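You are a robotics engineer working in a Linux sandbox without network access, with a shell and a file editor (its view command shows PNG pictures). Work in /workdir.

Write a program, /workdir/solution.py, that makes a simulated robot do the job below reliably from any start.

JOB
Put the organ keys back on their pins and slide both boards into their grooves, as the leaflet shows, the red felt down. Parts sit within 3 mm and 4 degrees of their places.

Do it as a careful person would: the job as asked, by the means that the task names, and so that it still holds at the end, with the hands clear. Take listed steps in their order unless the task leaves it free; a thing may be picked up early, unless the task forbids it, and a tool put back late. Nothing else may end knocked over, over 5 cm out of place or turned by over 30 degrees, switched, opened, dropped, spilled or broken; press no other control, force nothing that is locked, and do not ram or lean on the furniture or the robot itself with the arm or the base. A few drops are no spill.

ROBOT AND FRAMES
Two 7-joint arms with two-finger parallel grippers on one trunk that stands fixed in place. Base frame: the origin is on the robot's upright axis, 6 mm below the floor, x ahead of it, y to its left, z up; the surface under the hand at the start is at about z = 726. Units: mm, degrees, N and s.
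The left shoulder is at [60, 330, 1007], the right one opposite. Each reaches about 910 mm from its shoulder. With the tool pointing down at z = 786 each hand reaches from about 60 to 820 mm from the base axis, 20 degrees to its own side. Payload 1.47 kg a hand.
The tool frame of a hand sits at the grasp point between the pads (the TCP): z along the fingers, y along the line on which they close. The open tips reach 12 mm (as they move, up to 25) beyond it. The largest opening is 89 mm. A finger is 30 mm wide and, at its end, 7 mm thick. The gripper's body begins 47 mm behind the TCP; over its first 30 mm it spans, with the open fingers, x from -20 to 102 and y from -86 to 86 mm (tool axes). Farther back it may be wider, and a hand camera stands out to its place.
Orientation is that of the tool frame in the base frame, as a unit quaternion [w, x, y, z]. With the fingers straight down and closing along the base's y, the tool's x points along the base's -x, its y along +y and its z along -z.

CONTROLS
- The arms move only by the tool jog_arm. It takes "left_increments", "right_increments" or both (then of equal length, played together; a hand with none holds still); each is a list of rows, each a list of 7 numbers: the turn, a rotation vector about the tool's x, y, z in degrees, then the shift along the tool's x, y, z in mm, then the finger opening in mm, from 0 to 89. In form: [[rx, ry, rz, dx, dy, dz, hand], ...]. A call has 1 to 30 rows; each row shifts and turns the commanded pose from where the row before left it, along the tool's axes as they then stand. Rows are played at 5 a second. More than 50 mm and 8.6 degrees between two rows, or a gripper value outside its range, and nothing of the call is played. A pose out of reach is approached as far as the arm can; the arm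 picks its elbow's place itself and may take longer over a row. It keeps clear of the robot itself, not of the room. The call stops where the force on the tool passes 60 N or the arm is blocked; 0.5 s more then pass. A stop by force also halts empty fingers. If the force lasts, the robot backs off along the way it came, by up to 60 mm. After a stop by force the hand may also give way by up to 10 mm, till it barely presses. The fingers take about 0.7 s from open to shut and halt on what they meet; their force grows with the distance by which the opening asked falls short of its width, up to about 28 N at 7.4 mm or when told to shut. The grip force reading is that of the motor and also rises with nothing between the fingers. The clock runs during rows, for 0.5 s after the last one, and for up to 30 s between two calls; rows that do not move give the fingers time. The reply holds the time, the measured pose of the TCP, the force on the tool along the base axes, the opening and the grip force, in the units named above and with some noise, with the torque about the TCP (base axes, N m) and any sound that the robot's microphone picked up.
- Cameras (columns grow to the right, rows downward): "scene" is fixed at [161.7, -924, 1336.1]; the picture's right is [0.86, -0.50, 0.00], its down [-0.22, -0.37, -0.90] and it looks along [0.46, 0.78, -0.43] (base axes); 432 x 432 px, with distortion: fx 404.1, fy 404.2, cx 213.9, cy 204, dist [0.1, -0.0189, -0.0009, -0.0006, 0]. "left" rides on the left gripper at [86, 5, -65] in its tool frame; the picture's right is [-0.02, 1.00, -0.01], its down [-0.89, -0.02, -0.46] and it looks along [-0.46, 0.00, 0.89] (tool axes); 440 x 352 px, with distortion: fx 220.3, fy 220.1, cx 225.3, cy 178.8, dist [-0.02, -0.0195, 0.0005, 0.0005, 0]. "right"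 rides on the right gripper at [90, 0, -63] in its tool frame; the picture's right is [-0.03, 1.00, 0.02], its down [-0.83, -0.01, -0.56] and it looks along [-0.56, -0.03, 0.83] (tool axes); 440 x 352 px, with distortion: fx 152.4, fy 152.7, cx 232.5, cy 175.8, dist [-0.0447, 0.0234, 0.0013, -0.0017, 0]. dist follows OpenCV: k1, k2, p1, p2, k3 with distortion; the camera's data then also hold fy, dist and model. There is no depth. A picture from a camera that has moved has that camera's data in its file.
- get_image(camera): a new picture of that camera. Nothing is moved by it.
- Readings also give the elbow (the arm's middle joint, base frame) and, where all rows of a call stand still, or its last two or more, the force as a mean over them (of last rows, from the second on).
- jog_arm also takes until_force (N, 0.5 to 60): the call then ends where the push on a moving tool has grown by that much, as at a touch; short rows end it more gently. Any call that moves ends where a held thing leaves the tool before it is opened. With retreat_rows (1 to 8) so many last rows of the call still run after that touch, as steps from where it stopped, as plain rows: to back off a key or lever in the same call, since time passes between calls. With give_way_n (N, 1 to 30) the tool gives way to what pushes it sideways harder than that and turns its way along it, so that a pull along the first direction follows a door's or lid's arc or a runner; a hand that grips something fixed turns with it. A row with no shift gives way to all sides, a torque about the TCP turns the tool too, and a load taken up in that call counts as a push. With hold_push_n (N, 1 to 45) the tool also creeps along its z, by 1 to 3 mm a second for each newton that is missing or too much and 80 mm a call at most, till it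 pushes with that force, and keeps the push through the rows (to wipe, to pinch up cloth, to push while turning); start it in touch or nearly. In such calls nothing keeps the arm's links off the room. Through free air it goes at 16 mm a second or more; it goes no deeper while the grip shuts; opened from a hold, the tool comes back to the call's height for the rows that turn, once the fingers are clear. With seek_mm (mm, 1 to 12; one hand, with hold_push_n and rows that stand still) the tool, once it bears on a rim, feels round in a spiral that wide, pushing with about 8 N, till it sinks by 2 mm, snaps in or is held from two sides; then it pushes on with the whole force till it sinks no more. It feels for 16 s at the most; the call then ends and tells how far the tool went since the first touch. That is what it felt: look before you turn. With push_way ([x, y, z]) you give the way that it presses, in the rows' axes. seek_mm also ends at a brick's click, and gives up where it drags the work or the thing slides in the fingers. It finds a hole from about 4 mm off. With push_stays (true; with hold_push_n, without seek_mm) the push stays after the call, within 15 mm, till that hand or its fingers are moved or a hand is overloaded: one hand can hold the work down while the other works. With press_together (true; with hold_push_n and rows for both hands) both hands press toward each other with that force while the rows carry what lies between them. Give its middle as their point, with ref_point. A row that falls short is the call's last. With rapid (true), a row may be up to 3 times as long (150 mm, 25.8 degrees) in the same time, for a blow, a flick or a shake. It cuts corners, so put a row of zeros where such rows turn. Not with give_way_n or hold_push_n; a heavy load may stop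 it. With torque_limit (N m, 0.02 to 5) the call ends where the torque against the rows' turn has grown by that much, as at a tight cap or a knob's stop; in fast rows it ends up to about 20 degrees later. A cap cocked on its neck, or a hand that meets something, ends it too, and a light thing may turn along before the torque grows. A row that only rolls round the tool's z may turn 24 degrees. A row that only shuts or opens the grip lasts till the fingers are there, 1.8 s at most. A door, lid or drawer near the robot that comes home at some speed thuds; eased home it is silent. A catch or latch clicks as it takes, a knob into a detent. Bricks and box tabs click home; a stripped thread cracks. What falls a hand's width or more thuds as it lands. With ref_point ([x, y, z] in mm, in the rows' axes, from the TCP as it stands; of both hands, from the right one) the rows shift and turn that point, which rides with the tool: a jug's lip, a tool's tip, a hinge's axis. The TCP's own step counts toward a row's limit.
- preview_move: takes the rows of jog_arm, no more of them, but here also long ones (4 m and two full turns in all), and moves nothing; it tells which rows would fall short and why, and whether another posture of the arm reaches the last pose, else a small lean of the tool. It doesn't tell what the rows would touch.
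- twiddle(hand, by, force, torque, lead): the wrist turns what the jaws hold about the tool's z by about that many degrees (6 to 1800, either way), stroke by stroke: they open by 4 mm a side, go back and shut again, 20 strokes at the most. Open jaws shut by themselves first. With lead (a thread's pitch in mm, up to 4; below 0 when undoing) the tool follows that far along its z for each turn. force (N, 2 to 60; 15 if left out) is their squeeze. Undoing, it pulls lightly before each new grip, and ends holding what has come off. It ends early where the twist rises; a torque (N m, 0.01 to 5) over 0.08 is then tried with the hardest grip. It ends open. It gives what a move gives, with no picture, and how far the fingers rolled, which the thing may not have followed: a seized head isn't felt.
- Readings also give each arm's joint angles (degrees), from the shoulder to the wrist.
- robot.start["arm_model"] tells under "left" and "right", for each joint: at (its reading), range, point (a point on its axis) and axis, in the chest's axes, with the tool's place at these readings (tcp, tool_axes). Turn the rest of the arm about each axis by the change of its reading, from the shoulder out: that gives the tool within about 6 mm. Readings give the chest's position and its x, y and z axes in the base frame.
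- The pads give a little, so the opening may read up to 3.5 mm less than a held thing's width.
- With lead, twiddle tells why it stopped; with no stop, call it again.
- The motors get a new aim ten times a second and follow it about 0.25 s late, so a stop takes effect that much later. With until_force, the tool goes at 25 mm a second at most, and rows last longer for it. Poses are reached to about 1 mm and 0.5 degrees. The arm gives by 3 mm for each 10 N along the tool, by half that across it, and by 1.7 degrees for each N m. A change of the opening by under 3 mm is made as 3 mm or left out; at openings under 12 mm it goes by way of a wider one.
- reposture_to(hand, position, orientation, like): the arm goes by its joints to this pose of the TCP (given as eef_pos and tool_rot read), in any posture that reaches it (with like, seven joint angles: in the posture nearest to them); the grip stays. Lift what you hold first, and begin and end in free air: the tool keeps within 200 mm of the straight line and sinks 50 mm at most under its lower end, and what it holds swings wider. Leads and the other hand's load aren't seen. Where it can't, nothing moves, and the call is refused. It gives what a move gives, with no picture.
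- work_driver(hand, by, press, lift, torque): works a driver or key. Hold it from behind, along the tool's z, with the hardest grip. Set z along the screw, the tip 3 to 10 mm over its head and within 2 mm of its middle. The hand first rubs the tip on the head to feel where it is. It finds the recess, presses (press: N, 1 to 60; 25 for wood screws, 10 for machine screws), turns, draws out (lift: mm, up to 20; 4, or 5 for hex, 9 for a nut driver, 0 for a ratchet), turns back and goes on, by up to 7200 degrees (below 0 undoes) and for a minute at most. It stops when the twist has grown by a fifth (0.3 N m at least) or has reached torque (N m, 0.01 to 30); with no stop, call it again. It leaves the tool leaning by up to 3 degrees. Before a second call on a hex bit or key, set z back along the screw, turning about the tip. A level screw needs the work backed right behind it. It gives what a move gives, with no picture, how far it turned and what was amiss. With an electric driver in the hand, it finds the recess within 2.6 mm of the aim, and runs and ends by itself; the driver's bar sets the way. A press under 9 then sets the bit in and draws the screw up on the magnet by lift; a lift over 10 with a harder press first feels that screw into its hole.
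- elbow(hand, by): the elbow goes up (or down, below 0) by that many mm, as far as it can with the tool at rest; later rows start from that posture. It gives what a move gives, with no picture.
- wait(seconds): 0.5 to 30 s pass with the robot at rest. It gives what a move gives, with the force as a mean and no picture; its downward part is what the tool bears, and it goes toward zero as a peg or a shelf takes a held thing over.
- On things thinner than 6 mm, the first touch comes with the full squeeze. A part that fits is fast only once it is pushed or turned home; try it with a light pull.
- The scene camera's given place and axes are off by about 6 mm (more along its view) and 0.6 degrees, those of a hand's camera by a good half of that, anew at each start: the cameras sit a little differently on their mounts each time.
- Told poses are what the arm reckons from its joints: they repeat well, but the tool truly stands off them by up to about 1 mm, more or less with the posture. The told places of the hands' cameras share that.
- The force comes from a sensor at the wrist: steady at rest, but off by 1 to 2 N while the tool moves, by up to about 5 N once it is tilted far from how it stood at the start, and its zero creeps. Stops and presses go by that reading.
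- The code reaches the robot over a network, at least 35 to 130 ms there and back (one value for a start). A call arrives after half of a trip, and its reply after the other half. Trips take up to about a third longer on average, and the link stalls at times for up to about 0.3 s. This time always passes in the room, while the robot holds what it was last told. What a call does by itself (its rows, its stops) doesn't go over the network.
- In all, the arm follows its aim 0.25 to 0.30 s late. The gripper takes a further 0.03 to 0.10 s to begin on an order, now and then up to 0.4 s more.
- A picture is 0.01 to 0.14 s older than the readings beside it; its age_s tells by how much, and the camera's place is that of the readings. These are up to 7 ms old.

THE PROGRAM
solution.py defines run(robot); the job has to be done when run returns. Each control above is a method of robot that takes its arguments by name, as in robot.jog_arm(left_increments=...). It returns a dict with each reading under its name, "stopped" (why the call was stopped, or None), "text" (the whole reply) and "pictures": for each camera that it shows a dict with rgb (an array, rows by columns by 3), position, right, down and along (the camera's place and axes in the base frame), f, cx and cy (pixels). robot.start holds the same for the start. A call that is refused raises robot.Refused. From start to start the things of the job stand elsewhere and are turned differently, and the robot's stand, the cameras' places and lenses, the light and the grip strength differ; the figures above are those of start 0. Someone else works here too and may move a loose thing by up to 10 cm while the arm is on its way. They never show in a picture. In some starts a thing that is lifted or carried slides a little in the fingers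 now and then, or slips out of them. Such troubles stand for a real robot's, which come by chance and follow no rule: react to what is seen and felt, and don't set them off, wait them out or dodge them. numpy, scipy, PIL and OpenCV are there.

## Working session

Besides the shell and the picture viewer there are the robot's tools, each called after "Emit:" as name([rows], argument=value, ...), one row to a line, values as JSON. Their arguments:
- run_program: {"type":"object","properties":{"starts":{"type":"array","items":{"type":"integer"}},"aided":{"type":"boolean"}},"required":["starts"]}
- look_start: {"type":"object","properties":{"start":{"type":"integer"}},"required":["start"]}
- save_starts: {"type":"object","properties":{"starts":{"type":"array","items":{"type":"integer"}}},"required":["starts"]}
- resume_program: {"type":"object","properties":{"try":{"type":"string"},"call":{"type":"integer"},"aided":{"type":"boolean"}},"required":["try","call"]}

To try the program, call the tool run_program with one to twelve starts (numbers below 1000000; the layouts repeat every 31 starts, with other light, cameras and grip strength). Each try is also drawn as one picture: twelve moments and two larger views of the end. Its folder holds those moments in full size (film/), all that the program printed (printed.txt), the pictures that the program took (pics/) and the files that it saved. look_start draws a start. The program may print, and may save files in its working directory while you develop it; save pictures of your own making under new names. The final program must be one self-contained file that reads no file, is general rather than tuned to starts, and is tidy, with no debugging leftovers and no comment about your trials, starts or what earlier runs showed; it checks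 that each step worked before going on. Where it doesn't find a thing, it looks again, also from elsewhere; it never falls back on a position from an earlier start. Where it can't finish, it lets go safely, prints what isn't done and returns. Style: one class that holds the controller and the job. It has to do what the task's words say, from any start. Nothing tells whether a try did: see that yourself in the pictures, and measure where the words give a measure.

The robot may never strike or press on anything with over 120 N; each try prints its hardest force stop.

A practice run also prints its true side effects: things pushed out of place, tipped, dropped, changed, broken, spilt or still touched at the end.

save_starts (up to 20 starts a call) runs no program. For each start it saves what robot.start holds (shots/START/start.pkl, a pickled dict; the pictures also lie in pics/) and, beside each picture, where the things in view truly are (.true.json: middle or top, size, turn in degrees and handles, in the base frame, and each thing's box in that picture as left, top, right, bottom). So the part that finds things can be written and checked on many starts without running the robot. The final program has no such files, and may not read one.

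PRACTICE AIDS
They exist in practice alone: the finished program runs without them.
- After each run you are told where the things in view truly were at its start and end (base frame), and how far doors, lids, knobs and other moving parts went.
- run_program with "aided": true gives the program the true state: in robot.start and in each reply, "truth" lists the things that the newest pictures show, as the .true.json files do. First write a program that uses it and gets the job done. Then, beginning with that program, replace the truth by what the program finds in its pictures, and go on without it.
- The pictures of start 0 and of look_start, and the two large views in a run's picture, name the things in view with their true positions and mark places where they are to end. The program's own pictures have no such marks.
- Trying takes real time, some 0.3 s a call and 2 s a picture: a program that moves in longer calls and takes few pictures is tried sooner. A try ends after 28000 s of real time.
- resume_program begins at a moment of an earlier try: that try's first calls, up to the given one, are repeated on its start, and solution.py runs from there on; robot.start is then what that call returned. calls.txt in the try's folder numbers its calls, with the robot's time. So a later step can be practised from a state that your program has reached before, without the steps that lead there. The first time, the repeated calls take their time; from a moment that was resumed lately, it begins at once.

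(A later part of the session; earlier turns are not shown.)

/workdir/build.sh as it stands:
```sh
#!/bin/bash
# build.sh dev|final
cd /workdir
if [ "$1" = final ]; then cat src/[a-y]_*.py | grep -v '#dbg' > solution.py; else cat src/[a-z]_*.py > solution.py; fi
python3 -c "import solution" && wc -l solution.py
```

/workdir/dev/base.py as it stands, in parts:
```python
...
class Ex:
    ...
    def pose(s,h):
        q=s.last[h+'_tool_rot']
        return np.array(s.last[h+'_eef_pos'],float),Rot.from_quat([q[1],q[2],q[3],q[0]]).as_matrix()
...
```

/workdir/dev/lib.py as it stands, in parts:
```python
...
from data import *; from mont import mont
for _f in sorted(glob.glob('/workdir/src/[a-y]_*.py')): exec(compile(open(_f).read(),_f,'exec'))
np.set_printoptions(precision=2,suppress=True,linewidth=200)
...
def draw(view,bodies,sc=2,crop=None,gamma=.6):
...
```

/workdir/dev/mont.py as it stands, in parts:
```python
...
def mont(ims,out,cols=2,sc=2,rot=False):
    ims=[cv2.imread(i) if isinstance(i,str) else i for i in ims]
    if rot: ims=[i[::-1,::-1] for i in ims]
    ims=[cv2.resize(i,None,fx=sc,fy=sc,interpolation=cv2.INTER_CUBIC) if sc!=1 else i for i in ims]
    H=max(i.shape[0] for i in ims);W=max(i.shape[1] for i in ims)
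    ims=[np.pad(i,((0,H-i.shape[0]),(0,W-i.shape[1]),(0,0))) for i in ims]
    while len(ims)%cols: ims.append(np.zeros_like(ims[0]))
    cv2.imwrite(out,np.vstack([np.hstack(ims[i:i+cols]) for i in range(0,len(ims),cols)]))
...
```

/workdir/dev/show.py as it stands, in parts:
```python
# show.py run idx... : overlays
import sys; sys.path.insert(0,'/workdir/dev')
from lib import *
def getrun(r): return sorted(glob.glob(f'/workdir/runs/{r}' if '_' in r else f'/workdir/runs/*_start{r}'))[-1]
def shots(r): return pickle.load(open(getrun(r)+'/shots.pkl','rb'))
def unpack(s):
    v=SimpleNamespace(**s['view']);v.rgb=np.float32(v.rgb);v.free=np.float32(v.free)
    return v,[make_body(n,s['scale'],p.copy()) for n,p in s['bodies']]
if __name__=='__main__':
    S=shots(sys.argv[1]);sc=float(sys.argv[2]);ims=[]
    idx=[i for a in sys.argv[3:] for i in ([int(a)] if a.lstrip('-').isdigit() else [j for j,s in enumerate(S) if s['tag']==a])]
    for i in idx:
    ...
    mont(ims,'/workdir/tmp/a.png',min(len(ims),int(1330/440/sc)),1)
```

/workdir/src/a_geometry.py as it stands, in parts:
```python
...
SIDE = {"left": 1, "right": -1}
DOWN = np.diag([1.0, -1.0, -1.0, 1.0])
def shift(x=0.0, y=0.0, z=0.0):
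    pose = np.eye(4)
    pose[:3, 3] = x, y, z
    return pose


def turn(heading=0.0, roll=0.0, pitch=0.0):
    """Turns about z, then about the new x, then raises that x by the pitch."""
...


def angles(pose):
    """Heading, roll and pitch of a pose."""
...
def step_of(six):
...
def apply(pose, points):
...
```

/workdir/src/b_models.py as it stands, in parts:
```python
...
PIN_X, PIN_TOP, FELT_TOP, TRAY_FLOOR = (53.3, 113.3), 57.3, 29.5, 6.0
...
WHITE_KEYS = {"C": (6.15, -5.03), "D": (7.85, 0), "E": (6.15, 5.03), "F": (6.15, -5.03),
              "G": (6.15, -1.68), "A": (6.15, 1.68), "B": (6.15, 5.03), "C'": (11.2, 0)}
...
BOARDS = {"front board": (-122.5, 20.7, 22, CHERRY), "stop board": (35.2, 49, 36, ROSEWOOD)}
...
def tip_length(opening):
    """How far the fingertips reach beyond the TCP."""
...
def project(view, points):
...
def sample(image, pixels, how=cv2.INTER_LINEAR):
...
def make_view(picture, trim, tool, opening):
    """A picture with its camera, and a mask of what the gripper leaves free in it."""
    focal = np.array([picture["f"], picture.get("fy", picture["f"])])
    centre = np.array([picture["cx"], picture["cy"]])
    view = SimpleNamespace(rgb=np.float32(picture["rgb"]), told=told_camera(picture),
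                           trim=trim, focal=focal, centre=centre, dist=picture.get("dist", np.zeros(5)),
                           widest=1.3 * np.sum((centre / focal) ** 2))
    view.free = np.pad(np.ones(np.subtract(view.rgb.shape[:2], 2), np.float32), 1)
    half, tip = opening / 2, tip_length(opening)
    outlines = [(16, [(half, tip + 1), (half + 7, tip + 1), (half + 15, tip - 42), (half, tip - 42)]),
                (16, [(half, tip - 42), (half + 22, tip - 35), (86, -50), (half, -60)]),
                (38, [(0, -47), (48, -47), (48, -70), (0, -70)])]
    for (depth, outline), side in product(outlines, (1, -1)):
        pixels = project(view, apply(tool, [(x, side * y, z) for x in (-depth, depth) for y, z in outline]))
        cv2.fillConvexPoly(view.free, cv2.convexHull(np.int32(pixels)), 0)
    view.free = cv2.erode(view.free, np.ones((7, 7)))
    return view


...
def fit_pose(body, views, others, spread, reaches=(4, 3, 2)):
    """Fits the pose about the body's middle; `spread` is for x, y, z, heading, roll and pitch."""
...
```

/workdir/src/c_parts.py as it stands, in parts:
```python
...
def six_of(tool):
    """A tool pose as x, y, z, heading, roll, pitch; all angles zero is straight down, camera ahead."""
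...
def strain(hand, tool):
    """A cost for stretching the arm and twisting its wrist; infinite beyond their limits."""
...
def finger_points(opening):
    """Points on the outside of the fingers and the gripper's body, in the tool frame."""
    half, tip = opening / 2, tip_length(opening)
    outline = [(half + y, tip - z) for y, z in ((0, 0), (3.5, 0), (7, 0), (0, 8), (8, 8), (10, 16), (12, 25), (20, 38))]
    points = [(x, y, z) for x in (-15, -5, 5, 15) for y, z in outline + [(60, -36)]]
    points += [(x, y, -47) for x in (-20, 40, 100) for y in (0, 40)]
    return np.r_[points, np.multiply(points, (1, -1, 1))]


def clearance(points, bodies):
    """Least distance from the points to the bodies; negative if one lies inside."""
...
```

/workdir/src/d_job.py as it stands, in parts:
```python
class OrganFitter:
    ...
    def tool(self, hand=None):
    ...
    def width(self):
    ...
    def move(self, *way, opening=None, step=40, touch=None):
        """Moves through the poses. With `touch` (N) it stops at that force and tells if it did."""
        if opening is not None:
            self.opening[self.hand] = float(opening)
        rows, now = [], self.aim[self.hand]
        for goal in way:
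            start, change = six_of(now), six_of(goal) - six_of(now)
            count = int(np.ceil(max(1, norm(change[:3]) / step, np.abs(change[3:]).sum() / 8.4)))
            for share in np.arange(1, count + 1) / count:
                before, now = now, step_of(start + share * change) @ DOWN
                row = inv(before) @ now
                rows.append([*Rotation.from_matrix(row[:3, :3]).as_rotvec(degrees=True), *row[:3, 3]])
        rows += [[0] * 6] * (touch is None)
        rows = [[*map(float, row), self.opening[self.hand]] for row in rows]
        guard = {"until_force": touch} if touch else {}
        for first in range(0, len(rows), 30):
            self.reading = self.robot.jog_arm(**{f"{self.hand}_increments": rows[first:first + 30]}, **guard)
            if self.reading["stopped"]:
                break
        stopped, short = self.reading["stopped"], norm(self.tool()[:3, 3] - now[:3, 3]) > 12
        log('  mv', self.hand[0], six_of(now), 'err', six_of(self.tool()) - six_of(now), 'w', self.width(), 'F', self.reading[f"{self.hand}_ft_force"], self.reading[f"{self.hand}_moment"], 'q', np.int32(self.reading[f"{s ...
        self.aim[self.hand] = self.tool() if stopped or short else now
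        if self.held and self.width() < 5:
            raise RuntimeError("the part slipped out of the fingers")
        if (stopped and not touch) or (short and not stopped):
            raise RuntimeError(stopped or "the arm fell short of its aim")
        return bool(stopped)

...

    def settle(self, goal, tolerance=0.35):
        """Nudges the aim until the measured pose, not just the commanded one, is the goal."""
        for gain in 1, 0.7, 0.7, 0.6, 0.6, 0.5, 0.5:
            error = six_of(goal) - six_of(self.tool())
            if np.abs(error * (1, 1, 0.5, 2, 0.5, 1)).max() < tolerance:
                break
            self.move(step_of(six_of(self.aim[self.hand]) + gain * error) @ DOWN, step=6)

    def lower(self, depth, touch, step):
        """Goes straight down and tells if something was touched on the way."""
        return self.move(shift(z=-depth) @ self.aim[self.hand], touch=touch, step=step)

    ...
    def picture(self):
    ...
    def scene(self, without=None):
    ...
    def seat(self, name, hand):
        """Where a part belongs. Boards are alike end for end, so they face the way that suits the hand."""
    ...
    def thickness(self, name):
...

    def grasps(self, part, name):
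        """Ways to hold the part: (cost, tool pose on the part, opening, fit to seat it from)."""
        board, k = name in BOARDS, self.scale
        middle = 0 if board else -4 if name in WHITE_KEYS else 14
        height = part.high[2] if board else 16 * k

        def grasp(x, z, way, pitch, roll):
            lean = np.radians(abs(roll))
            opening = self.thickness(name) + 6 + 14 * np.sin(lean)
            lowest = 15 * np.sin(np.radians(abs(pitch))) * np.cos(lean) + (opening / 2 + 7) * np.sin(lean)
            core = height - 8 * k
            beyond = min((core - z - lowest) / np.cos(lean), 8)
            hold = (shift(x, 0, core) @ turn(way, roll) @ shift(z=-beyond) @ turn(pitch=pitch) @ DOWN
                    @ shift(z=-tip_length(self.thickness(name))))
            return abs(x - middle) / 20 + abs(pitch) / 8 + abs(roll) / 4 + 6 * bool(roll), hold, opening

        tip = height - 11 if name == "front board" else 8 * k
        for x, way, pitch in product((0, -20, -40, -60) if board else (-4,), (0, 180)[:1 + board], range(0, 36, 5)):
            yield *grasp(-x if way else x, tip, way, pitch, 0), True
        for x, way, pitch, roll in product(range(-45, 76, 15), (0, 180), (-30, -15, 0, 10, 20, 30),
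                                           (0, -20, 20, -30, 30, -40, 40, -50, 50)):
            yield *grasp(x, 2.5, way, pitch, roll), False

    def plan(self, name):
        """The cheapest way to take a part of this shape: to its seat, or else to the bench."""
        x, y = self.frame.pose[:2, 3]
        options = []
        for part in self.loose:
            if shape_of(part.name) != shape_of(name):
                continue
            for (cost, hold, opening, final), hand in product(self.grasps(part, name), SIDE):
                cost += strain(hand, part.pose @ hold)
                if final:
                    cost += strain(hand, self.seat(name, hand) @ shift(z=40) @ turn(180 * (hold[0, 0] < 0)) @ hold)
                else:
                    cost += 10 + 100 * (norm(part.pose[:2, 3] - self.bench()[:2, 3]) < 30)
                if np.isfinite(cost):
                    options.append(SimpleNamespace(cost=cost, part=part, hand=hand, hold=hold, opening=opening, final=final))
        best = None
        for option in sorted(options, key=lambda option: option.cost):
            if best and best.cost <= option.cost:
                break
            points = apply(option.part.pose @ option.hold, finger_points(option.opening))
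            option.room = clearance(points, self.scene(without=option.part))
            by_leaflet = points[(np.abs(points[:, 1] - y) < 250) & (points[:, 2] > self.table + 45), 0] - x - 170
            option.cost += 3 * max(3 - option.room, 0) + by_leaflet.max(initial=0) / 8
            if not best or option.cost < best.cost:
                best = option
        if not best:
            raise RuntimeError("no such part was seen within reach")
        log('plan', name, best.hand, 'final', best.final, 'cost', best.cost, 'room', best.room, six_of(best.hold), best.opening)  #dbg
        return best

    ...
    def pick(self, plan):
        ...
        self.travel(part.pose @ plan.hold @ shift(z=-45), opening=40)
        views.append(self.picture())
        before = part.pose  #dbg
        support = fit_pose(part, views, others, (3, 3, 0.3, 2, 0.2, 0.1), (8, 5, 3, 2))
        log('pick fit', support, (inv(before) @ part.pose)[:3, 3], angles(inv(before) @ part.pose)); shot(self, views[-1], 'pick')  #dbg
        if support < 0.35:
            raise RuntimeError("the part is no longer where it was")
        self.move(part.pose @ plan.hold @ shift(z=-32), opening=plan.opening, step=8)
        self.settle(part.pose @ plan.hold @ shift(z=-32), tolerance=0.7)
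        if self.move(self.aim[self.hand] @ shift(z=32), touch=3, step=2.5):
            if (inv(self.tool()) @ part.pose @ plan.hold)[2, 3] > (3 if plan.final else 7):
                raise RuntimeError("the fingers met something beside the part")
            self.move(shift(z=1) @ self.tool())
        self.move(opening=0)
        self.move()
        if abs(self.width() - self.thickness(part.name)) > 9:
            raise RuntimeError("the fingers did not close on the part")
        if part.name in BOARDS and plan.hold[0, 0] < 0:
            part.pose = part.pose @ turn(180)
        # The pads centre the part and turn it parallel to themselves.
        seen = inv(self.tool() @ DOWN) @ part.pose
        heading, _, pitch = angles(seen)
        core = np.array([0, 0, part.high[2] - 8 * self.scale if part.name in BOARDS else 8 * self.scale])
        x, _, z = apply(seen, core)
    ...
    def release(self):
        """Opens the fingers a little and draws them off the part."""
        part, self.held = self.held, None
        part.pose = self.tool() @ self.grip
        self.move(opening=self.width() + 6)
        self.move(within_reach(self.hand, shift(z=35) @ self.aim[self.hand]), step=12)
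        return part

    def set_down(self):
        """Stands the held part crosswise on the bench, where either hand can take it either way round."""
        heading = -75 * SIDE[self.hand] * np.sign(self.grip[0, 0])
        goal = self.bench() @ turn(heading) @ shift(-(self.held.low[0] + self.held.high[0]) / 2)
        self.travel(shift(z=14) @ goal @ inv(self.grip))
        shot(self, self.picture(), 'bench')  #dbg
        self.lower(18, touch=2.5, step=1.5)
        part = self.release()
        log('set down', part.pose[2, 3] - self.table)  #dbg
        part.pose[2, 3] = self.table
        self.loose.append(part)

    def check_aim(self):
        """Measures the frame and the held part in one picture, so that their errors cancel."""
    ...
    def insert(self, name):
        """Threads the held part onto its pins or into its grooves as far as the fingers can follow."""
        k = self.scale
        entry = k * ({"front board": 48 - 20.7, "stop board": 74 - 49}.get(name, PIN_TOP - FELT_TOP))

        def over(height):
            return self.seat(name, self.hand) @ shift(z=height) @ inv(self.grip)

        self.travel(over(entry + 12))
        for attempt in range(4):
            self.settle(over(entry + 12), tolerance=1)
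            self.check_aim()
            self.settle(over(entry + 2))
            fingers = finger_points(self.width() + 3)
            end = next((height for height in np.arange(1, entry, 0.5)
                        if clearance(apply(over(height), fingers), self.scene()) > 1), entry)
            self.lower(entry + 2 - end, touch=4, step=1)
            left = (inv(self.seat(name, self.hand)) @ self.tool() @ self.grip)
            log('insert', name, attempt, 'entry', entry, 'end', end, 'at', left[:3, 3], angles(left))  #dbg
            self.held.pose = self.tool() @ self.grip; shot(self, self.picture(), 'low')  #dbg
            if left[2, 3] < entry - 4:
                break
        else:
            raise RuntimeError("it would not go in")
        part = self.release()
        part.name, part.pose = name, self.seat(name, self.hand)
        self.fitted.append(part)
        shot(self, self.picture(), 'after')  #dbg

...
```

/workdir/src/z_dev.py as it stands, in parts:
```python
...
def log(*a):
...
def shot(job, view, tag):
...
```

```bash
cd /workdir && L=runs/010_start0/log.txt; awk '$1>=46 && $1<=86' $L | grep -v shot | cut -c1-190 | sed 's/ q \[.*\]//' ; echo; awk '$1>86' $L | grep -v -e ' mv ' -e shot | cut -c1-150;  python3 dev/show.py 0 1.5 20 22 23 -1
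```

```text
46 mv l [430. 430. 1000. -0. 0. 5.] err [-0.1 0. -0.5 -0.35 -0.1 0.16] w 88.7 F [-0.2, -0.1, 0.0] [0.0, -0.03, 0.02] None
47 mv r [646.54 -246.53 804.21 12.87 0. -0.01] err [-0.64 -0.47 0.29 -0.13 0.1 0.14] w 40.1 F [0.0, -0.1, -0.2] [0.03, -0.02, 0.01] None
48 pick fit 0.62 [-0.33 -0.66 0.09] [0.19 0. 0.01]
49 mv r [646.74 -245.86 791.3 13.06 -0. -0.02] err [-0.84 -0.04 0. -0.32 0.1 0.15] w 18.0 F [-0.1, -0.1, -0.1] [0.01, -0.03, 0.02] None
50 mv r [647.58 -245.82 791.29 13.38 -0.11 -0.17] err [-1.08 -0.68 0.21 -0.05 0.21 0.3 ] w 18.0 F [0.0, -0.1, -0.1] [0.02, 0.01, 0.0] None
51 mv r [647.5 -245.9 759.29 13.38 -0.11 -0.17] err [-1.2 -0.9 5.41 0.06 0.22 0.19] w 18.0 F [-0.3, -0.1, 0.3] [-0.01, -0.04, 0.01] stopped in row 13 (right han
52 mv r [646.3 -246.8 765.7 13.44 0.11 0.01] err [0. 0.2 0. -0.11 -0.13 0.1 ] w 18.0 F [-0.1, 0.0, -0.1] [-0.02, -0.03, 0.0] None
53 mv r [646.3 -246.8 765.7 13.44 0.11 0.01] err [0.1 0.2 -0.1 -0.11 -0.13 0.1 ] w 11.9 F [-0.1, 0.1, -0.1] [-0.02, -0.03, 0.0] None
54 mv r [646.3 -246.8 765.7 13.44 0.11 0.01] err [0.1 0.2 -0.1 -0.11 -0.01 0.11] w 11.9 F [-0.2, 0.0, 0.1] [-0.01, -0.05, 0.01] None
54 grip 11.9 12.17 [15.49 0. 34. 180. 0. 0.15]
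55 mv r [646.3 -246.8 795.7 13.44 0.11 0.01] err [0.2 0.3 0.6 -0.11 -0.13 0.1 ] w 11.9 F [-0.1, 0.0, -0.3] [0.0, -0.02, 0.0] None
56 mv r [377.31 -22.05 773.7 105. 0. 0.15] err [0.49 0.75 -0.4 -0.21 0.39 -0.02] w 11.9 F [0.1, 0.0, -0.4] [-0.02, 0.0, 0.01] None
58 mv r [377.31 -22.05 755.7 105. 0. 0.15] err [0.99 0.75 9.3 -0.21 0.41 -0.18] w 11.9 F [0.1, 0.0, 0.2] [-0.08, -0.04, 0.03] stopped in row 8 (right hand): th
59 mv r [378.3 -21.3 765. 104.79 0.41 -0.03] err [-0.1 0.1 -0.1 -0. -0.07 -0.09] w 17.3 F [0.1, 0.2, -0.2] [-0.02, 0.01, 0.01] None
60 mv r [378.3 -21.3 800. 104.79 0.41 -0.03] err [-0.3 -0.5 -0.3 0. 0. 0. ] w 17.3 F [0.0, 0.1, -0.2] [-0.02, 0.0, 0.02] None
60 set down 5.25
60 plan C# left final True cost 0.9 room inf [-4. 0. 33.18 -0. 0. -0. ] 18.17
61 mv r [430. -430. 1000. -0. 0. 5.] err [-0.9 -0.8 -0.3 -0.22 0.24 0.27] w 88.7 F [0.2, 0.0, 0.0] [0.0, 0.01, 0.01] None
62 mv l [373.6 -2.24 803.87 -75.21 -0.41 0.18] err [-2.1 -0.06 0.53 -0.41 0.14 0.03] w 40.5 F [-0.3, -0.2, 0.2] [0.03, -0.05, 0.02] None
63 pick fit 0.49 [1.66 -0.14 -0.08] [0.09 0.01 0.01]
64 mv l [373.78 -3.94 790.79 -75.11 -0.4 0.19] err [-2.08 -0.36 0.21 -0.35 0.13 0.02] w 18.4 F [-0.1, -0.2, 0.0] [0.03, -0.02, 0.02] None
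65 mv l [375.86 -3.57 790.58 -74.77 -0.53 0.17] err [-1.86 -0.93 0.22 -0.28 0.26 0.04] w 18.4 F [-0.3, -0.2, -0.1] [0.01, -0.05, 0.01] None
66 mv l [375.6 -3.74 758.58 -74.77 -0.53 0.17] err [-1.9 -0.36 0.22 -0.28 0.26 0.04] w 18.4 F [0.0, -0.4, 0.3] [0.06, -0.02, 0.01] None
67 mv l [375.6 -3.74 758.58 -74.77 -0.53 0.17] err [-1.9 -0.36 0.32 -0.28 0.26 0.04] w 12.2 F [-0.1, -0.4, 0.4] [0.05, -0.04, 0.01] None
68 mv l [375.6 -3.74 758.58 -74.77 -0.53 0.17] err [-1.9 -0.36 0.32 -0.28 0.26 0.04] w 12.2 F [-0.1, -0.4, 0.9] [0.11, 0.0, 0.02] None
68 grip 12.2 12.17 [-3.97 -0. 33.29 -0. 0. 0.02]
69 mv l [375.6 -3.74 788.58 -74.77 -0.53 0.17] err [-2.2 -0.16 -0.38 -0.28 0.26 0.04] w 12.2 F [0.0, -0.1, -0.2] [0.02, -0.02, 0.01] None
70 mv l [627.14 34.79 828.16 -11.26 0. 0.02] err [-2.24 -0.99 0.44 -0.45 -0.31 0.36] w 12.2 F [-0.3, -0.3, -0.3] [0.05, -0.04, 0.01] None
71 mv l [629.39 35.77 827.72 -10.81 0.31 -0.34] err [-1.49 -1.87 0.78 -0.22 0.04 0.31] w 12.2 F [-0.1, -0.2, -0.1] [0.02, -0.02, 0.01] None
72 held fit 0.63 [-0.13 -0.24 -0. ] [0.08 0.01 0.04]
72 frame fit 0.43 [0.71 0.37 0. ] [0.11 -0. -0. ]
73 mv l [629.46 37.12 817.38 -11.01 -0.05 -0.33] err [-2.26 -1.22 0.72 -0.01 -0.09 0.11] w 12.2 F [-0.2, -0.1, -0.2] [0.01, -0.04, 0.02] None
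74 mv l [630. 36.67 817.43 -11.15 0.03 -0.19] err [-1.8 -1.17 0.67 -0.32 -0.17 -0.03] w 12.2 F [0.1, -0.3, 0.0] [0.05, 0.01, 0.0] None
75 mv l [629.85 36.5 817.47 -10.98 0.12 -0.05] err [-1.65 -1. 0.73 -0.5 -0.24 -0.05] w 11.9 F [0.0, -0.3, -0.2] [0.04, -0.01, 0.01] None
76 mv l [629.71 36.35 817.45 -10.83 0.19 -0. ] err [-1.61 -1.75 0.45 -0.2 -0.02 0.56] w 11.9 F [0.0, -0.2, -0.3] [0.03, 0.01, 0.01] None
77 mv l [629.63 36.74 817.61 -10.95 0.07 -0.35] err [-1.43 -1.24 0.09 -0.07 -0.21 0.13] w 11.9 F [0.0, -0.2, -0.3] [0.03, 0.0, 0.01] None
78 mv l [629.52 36.61 817.84 -11.05 0.14 -0.25] err [-1.32 -1.11 0.16 0.03 -0.27 0.03] w 11.9 F [0.1, -0.1, -0.2] [0.01, 0.0, 0.02] None
79 mv l [629.41 36.49 817.92 -11.15 0.2 -0.15] err [-1.81 -1.69 0.88 -0.33 0.15 0.12] w 11.9 F [0.1, 0.0, -0.3] [0.0, 0.0, 0.02] None
80 mv l [629.41 36.49 789.19 -11.15 0.2 -0.15] err [-1.61 -1.39 0.91 -0.33 0.15 0.12] w 11.9 F [0.0, -0.1, -0.1] [0.01, 0.01, 0.02] None
80 insert C# 0 entry 27.74 end 1.0 at [-0.15 0.01 1.67] [-0.25 0.36 -0.01]
82 mv l [629.41 36.49 789.19 -11.15 0.2 -0.15] err [-1.71 -2.09 1.31 -0.44 0.15 0.12] w 16.7 F [-0.2, -2.1, 0.7] [0.01, 0.0, 0.02] None
83 mv l [629.41 36.49 824.19 -11.15 0.2 -0.15] err [-1.81 -0.79 0.61 -0.33 0.15 0.12] w 17.3 F [0.2, -0.3, -0.1] [0.05, 0.01, 0.01] None
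84 plan D# right final False cost 10.05 room 4.78 [15. 0. 27.7 180. 0. -0. ] 18.17
85 mv l [430. 430. 1000. -0. 0. 5.] err [-0.6 0.1 -1.6 -0.47 -0.21 0.04] w 88.7 F [0.0, -0.2, 0.1] [0.03, -0.01, 0.02] None
86 mv r [672.9 -398.52 804.33 11.06 0. -0.02] err [-0.1 0.22 0.37 -0.04 0.09 0.26] w 39.4 F [0.1, -0.2, -0.2] [0.04, 0.01, 0.0] None

87 pick fit 0.55 [-0.32 -0.71 0.07] [0.4 0. 0.01]
91 grip 12.2 12.17 [14.27 0. 27.3 -180. 0. 0.27]
97 set down -0.07
97 plan D# left final True cost 0.9 room inf [-4. 0. 33.18 -0. 0. -0. ] 18.17
100 pick fit 0.42 [1.26 -0. -0.06] [0.23 0. 0.01]
105 grip 12.2 12.17 [-3.64 -0. 32.65 -0. 0. -0.16]
109 held fit 0.61 [0.19 -0.2 -0.3 ] [0.22 0.03 0.32]
109 frame fit 0.43 [-0.06 -0.05 0. ] [-0.04 -0. -0. ]
117 insert D# 0 entry 27.74 end 1.0 at [-0.44 -0.68 1. ] [-0.07 -0.01 0.03]
121 plan F# right final False cost 12.65 room 2.63 [45. 0. 27.7 180. 0. -0. ] 18.17
124 pick fit 0.6 [0.9 0.02 -0.13] [-0.25 0.02 -0. ]
131 grip 11.9 12.17 [44.89 0. 35.01 180. 0. 0.36]
137 set down -0.4
137 plan F# left final True cost 0.9 room inf [-4. 0. 33.18 -0. 0. -0. ] 18.17
140 pick fit 0.42 [0.22 -0.27 -0.02] [0.29 -0. 0.01]
145 grip 11.9 12.17 [-3.54 -0. 32.71 -0. 0. 0.01]
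149 held fit 0.6 [0.26 0.12 -0.19] [0.18 0.01 0.24]
149 frame fit 0.38 [0.1 -0.03 0. ] [0.04 -0. -0. ]
157 insert F# 0 entry 27.74 end 1.0 at [-0.25 -0.32 0.75] [0.19 -0.35 0.03]
161 plan G# right final False cost 10.05 room 4.61 [15. 0. 27.7 180. 0. -0. ] 18.17
164 pick fit 0.54 [-0.57 -0.48 0.07] [0.39 0. 0.01]
171 grip 12.2 12.17 [15.02 -0. 27.05 180. 0. -0.1 ]
177 set down 2.23
177 plan G# left final True cost 0.9 room inf [-4. 0. 33.18 -0. 0. -0. ] 18.17
180 pick fit 0.42 [1.58 -0.2 -0.07] [0.28 -0. 0.01]
185 grip 12.2 12.17 [-4.41 -0. 33.17 -0. 0. -0.1 ]
189 held fit 0.61 [-0.26 -0.51 -0.04] [0.11 0.02 0.1 ]
189 frame fit 0.37 [-0.06 -0.43 0. ] [-0.17 0. -0. ]
192 insert G# 0 entry 27.74 end 1.0 at [0.45 0.04 0.65] [-0.17 0.13 0.08]
196 plan A# left final False cost 23.74 room 2.85 [60. 8.92 32.5 -0. -20. -0. ] 22.96
198 pick fit 0.55 [0.08 1.02 -0.04] [-0.54 -0.05 0.01]
201 Traceback (most recent call last): File "solution.py", line 823, in run try: job.run() ~~~~~~~^^ File "solution.py", line 786, in run self.pick(pl
201 END clock 362.9 real 313.3 cpu 20.23
```

View /workdir/tmp/a.png

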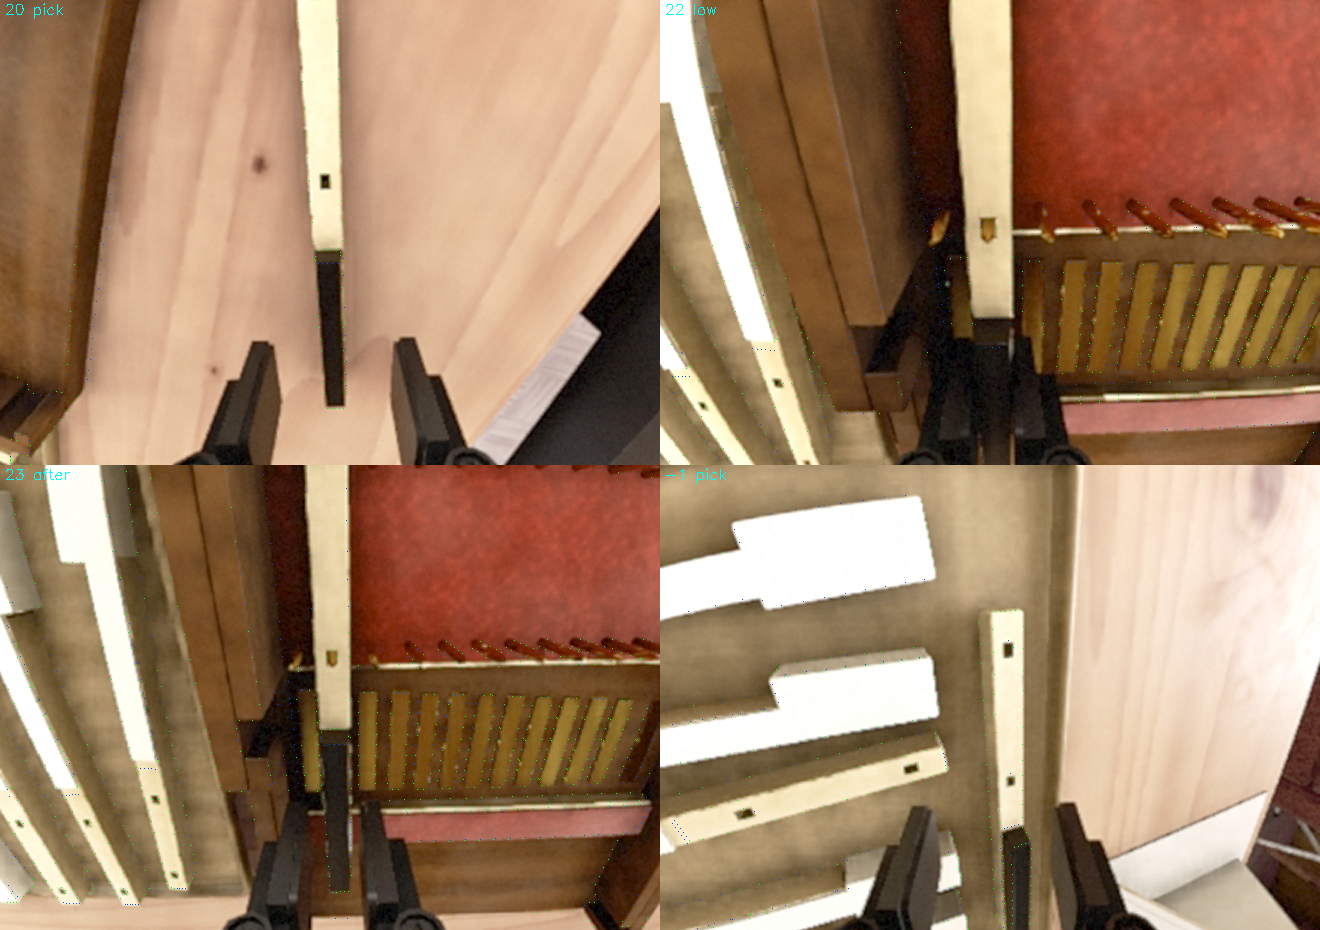

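```bash
cd /workdir && L=runs/010_start0/log.txt; awk '($1>=125 && $1<=130)||$1>=199' $L | grep ' mv '| cut -c1-170 | sed 's/ q \[.*\]//' ; cat > tmp/t11.py <<'E'
import sys; sys.path.insert(0,'dev')
from show import *
S=shots(sys.argv[1]);ims=[]
for i,s in enumerate(S):
    if s['tag'] in sys.argv[2:]:
        v,B=unpack(s);b=B[-1];b.pose=s['tool']@inv(s['tool'])@b.pose
        if s['tag']=='bench':
            import re
            L=[l for l in open(getrun(sys.argv[1])+'/log.txt') if ' grip ' in l and int(l.split()[0])<s['call']][-1]
            b.pose=s['tool']@inv(step_of([float(x) for x in re.search(r'\[(.*)\]',L)[1].split()])@DOWN)
        p=b.pose;r=fit_pose(b,[v],B[:-1],(5,.5,5,.5,.3,5),(12,9,6,4,2,2));print(i,b.name,round(r,2),(inv(p)@b.pose)[:3,3],angles(inv(p)@b.pose));ims.append(draw(v,B,1)[:300])
mont(ims,'tmp/a.png',3,1)
E
python3 tmp/t11.py 0 bench
```

```text
125 mv r [606.84 -306.27 791.09 4.48 -0.02 -0.02] err [-0.54 1.97 2.11 -0. 0. 0.36] w 17.7 F [0.0, 0.0, -0.2] [0.0, -0.01, 0.01] None
126 mv r [607.37 -308.23 788.99 4.48 -0.02 -0.39] err [0.43 1.73 1.51 -0.01 -0.19 0.03] w 17.7 F [-0.1, -0.4, -0.5] [0.06, -0.01, 0.01] Non
127 mv r [606.7 -308.07 789.41 4.48 0.12 -0.15] err [-0.2 1.97 1.59 0.1 -0.13 0.5 ] w 17.7 F [0.0, -0.4, -0.5] [0.06, 0.0, -0.01] None
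128 mv r [606.61 -308.01 757.41 4.48 0.12 -0.15] err [0.39 2.21 8.09 0.1 -0.24 0.49] w 17.7 F [0.0, -0.2, 0.0] [0.04, -0.03, 0.0] stopped i
129 mv r [607. -305.8 766.5 4.59 -0.13 0.34] err [-0.1 -0.1 -0.1 0. 0.11 0. ] w 17.7 F [-0.1, -0.2, -0.2] [0.05, 0.0, 0.0] None
130 mv r [607. -305.8 766.5 4.59 -0.13 0.34] err [-0.1 0. -0.1 0. 0.11 0. ] w 11.9 F [0.3, -0.2, -0.1] [0.05, -0.01, -0.01] None
199 mv l [806.19 249.7 794.23 79.39 -20.05 0.01] err [-4.39 -4. -4.63 -0.75 0.15 -0.08] w 23.1 F [0.0, 0.0, 0.5] [0.0, 0.03, 0.03] None
200 mv l [810.58 253.7 798.85 80.14 -20.2 0.08] err [-3.88 -4.5 -4.45 -0.85 0.31 -0.1 ] w 23.1 F [-0.1, -0.2, 0.4] [0.02, 0.0, 0.04] None
201 mv l [821.48 251.85 768.82 80.14 -20.2 0.08] err [-6.58 -4.15 2.58 -0.77 0.41 -0.04] w 23.1 F [0.0, 0.0, -0.2] [0.0, 0.0, 0.03] stopped i
19 G# 0.49 [-2.74 -0.22 -0.62] [ 0.3   0.02 -2.04]
25 F# 0.51 [-0.18 -0.8  -0.29] [ 0.3   0.05 -0.09]
31 D# 0.52 [ 0.38 -0.23 -6.14] [ 0.19 -0.02  2.79]
37 A# 0.54 [ 0.33 -0.19 -1.26] [ 0.21  0.01 -0.63]
```

View /workdir/tmp/a.png

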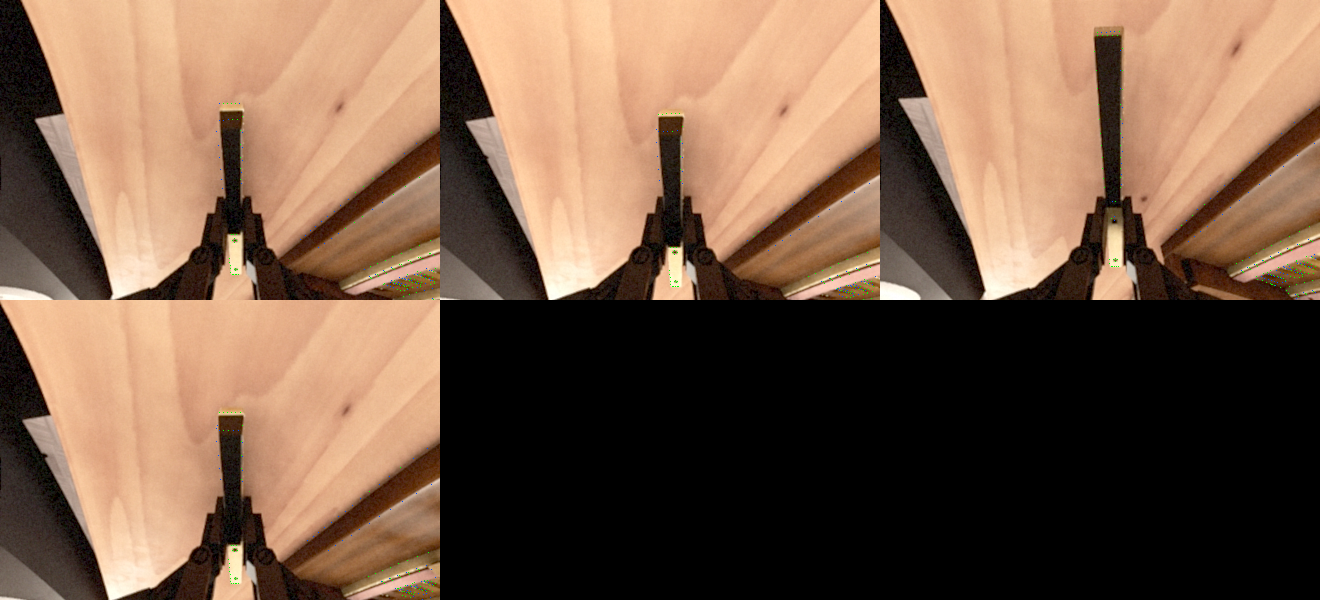

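```bash
cd /workdir && cat > tmp/t12.py <<'E'
import sys; sys.path.insert(0,'dev')
from show import *
S=shots('0');ims=[]
for i,w,X in (20,40.5,13),(20,40.5,8),(23,17.3,8):
    s=S[i];v,B=unpack(s)
    ys=np.arange(0,70,1/6);zs=np.arange(-45,30,1/6);Y,Z=np.meshgrid(ys,zs);g=np.stack([X+0*Y,Y,Z],-1)
    im=(255*(sample(v.rgb,project(v,apply(s['tool'],g)),cv2.INTER_CUBIC).clip(0,255)/255)**.4).astype(np.uint8)[...,::-1].copy()
    for y in range(0,30,5): im[::4,np.abs(ys-w/2-y).argmin()]=(0,255,0)
    for z in range(0,70,10): im[np.abs(zs-tip_length(w)+z).argmin(),::4]=(0,255,0)
    ims.append(im)
mont(ims,'tmp/a.png',3,1)
E
python3 tmp/t12.py
```

```text
(no output)
```

View /workdir/tmp/a.png

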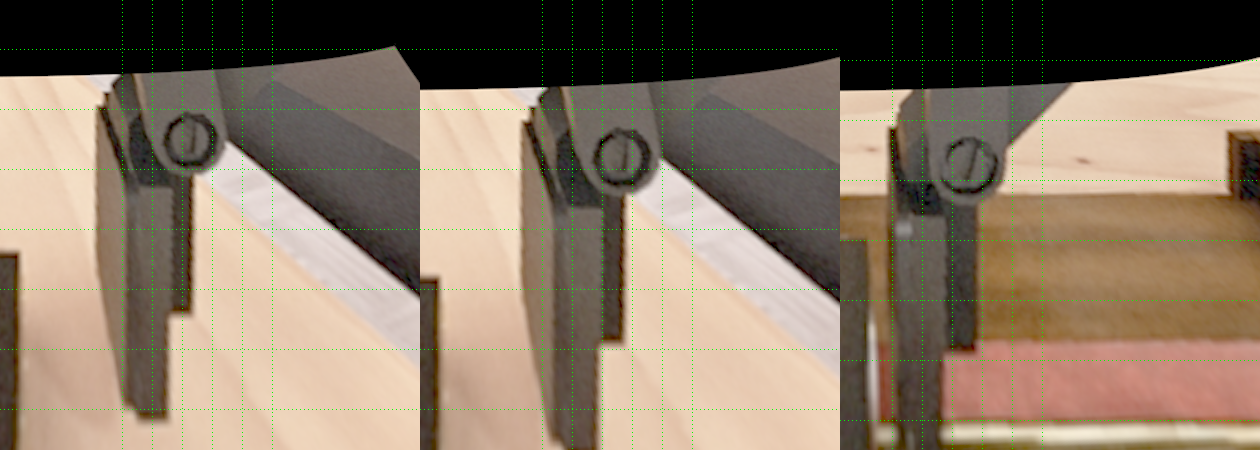

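```bash
cd /workdir && cat > dev/ed.py <<'E'
def sub(f,a,b):
    f='/workdir/src/'+f+'.py';s=open(f).read();assert s.count(a)==1,(s.count(a),a);open(f,'w').write(s.replace(a,b))
def span(f,a,b,new):
    f='/workdir/src/'+f+'.py';s=open(f).read();assert s.count(a)==1,(s.count(a),a);i=s.index(a);j=s.index(b,i+1) if b else len(s);open(f,'w').write(s[:i]+new+s[j:])
E
python3 - <<'E'
import sys; sys.path.insert(0,'dev')
from ed import *
span('c_parts','    outline = [(half + y','    points += [(x, y, -47)','''    points = [(x, half + y, tip - z) for x in (-15, -5, 5, 15) for y, z in product((0, 3.7, 7.5), (0, 7, 15))]
    points += [(x, half + y, tip - z) for x in (-9, 0, 9) for y, z in ((10.5, 8), (13.5, 8), (13.5, 20), (19, 37))]
    points += [(x, 60, -36) for x in (-15, 15)]
''')
sub('b_models',"(half + 7, tip + 1), (half + 15, tip - 42)","(half + 9, tip + 1), (half + 19, tip - 42)")
sub('d_job','''        self.aim[self.hand] = self.tool() if stopped or short else now
''','''        # The commanded pose can't be read; it is taken to lie between the reckoned and the measured one.
        trust = np.repeat((1 if stopped or short else 0.6, 0.5), 3)
        self.aim[self.hand] = step_of(six_of(now) + trust * (six_of(self.tool()) - six_of(now))) @ DOWN
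''')
span('d_job','    def settle(','    def lower(','''    def settle(self, goal, points, tolerance):
        """Goes to the goal again and again, until these points of the tool measure true in its x and y."""
        for _ in range(10):
            self.move(goal, step=8)
            if np.all(np.abs(apply(inv(goal) @ self.tool(), points) - points)[:, :2] < tolerance):
                break

''')
span('d_job','    def grasps(','    def plan(','''    def grasps(self, name):
        """Ways to hold a part: (cost, tool pose on the part, opening, whether it can be seated so)."""
        board, k, half = name in BOARDS, self.scale, self.thickness(name) / 2
        balance, top = (0, BOARDS[name][2]) if board else (-4, 17.8) if name in WHITE_KEYS else (14, 16)

        def grasp(x, top, depth, way, pitch, roll):
            cos, sin = np.cos(np.radians(roll)), abs(np.sin(np.radians(roll)))
            over, under = half * cos + 6 * sin, (half + (depth - 6) * sin) / cos
            hold = (shift(x, 0, top * k - 6) @ turn(way, roll)
                    @ shift(0, np.sign(roll) * (over - under) / 2, 6 - depth + 9 * abs(np.sin(np.radians(pitch))))
                    @ turn(pitch=pitch) @ DOWN @ shift(z=-tip_length(2 * half)))
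            cost = abs(x - balance) / 15 + abs(pitch) / 8 + abs(roll) / 4 + (12 - depth) * (0.2 + 2 * sin)
            return cost, hold, over + under + 5

        depth = 12 if name == "stop board" else 7.5
        for x, way, pitch in product((0, -20, -40, -60) if board else (-4,), (0, 180)[:1 + board], range(0, 36, 5)):
            yield *grasp(-x if way else x, top, depth, way, pitch, 0), True
        places = [(x, top) for x in range(-45, 76, 15)]
        if not board and name not in WHITE_KEYS:
            places += [(x, 29) for x in (-35, -20, -5, 10)]
        for place, *manner in product(places, (7, 9.5, 12), (0, 180), (-25, -12, 0, 12, 25),
                                      (0, -12, 12, -22, 22, -30, 30, -38, 38, -46, 46)):
            yield *grasp(*place, *manner), False

''')
sub('d_job','''        options = []
        for part in self.loose:''','''        grasps, options = list(self.grasps(name)), []
        for part in self.loose:''')
sub('d_job','''product(self.grasps(part, name), SIDE):
                cost += strain(hand, part.pose @ hold)''','''product(grasps, SIDE):
                cost += strain(hand, part.pose @ hold) + 2 * (hand != self.hand)''')
sub('d_job','''            option.room = clearance(points, self.scene(without=option.part))
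''','''            option.room = min(clearance(points, self.scene(without=option.part)), clearance(points, [option.part]) + 1,
                              2 * (points[:, 2].min() - option.part.pose[2, 3]))
''')
sub('d_job','''        self.settle(part.pose @ plan.hold @ shift(z=-32), tolerance=0.7)''','''        self.settle(part.pose @ plan.hold @ shift(z=-32), [(0, 0, 50)], (1.2, 0.6))''')
sub('d_job','''            if (inv(self.tool()) @ part.pose @ plan.hold)[2, 3] > (3 if plan.final else 7):''','''            if (inv(self.tool()) @ part.pose @ plan.hold)[2, 3] > (2.5 if plan.final else 7):''')
sub('d_job','''            return self.seat(name, self.hand) @ shift(z=height) @ inv(self.grip)
''','''            return self.seat(name, self.hand) @ shift(z=height) @ slope @ inv(self.grip)
''')
sub('d_job','''
        def over(height):''','''        ends = [(k * x, 0, 0) for x in ((-102, 102) if name in BOARDS else PIN_X)]
        slope = turn(pitch=0 if name in BOARDS else -1.5)

        def over(height):''')
sub('d_job','''            self.settle(over(entry + 12), tolerance=1)
            self.check_aim()
            self.settle(over(entry + 2))
            fingers = finger_points(self.width() + 3)
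            end = next((height for height in np.arange(1, entry, 0.5)
                        if clearance(apply(over(height), fingers), self.scene()) > 1), entry)
            self.lower(entry + 2 - end, touch=4, step=1)''','''            self.move(over(entry + 12))
            self.check_aim()
            self.settle(over(entry + 5), apply(self.grip, ends), (0.35 if name in BOARDS else 0.6, 0.35))
            fingers = finger_points(self.width() + 5)
            end = next((height for height in np.arange(4, entry, 0.5)
                        if clearance(apply(over(height), fingers), self.scene()) > 0.5), entry)
            self.lower(entry + 5 - end, touch=4, step=1.2)''')
sub('d_job',"self.move(opening=self.width() + 6)","self.move(opening=self.width() + 5)")
sub('d_job','''        self.move(opening=0)
        self.move()
''','''        self.move(opening=0)
''')
sub('d_job',"        shot(self, self.picture(), 'bench')  #dbg","        self.held.pose = self.tool() @ self.grip; shot(self, self.picture(), 'bench')  #dbg")
E
./build.sh dev
```

```text
831 solution.py
```

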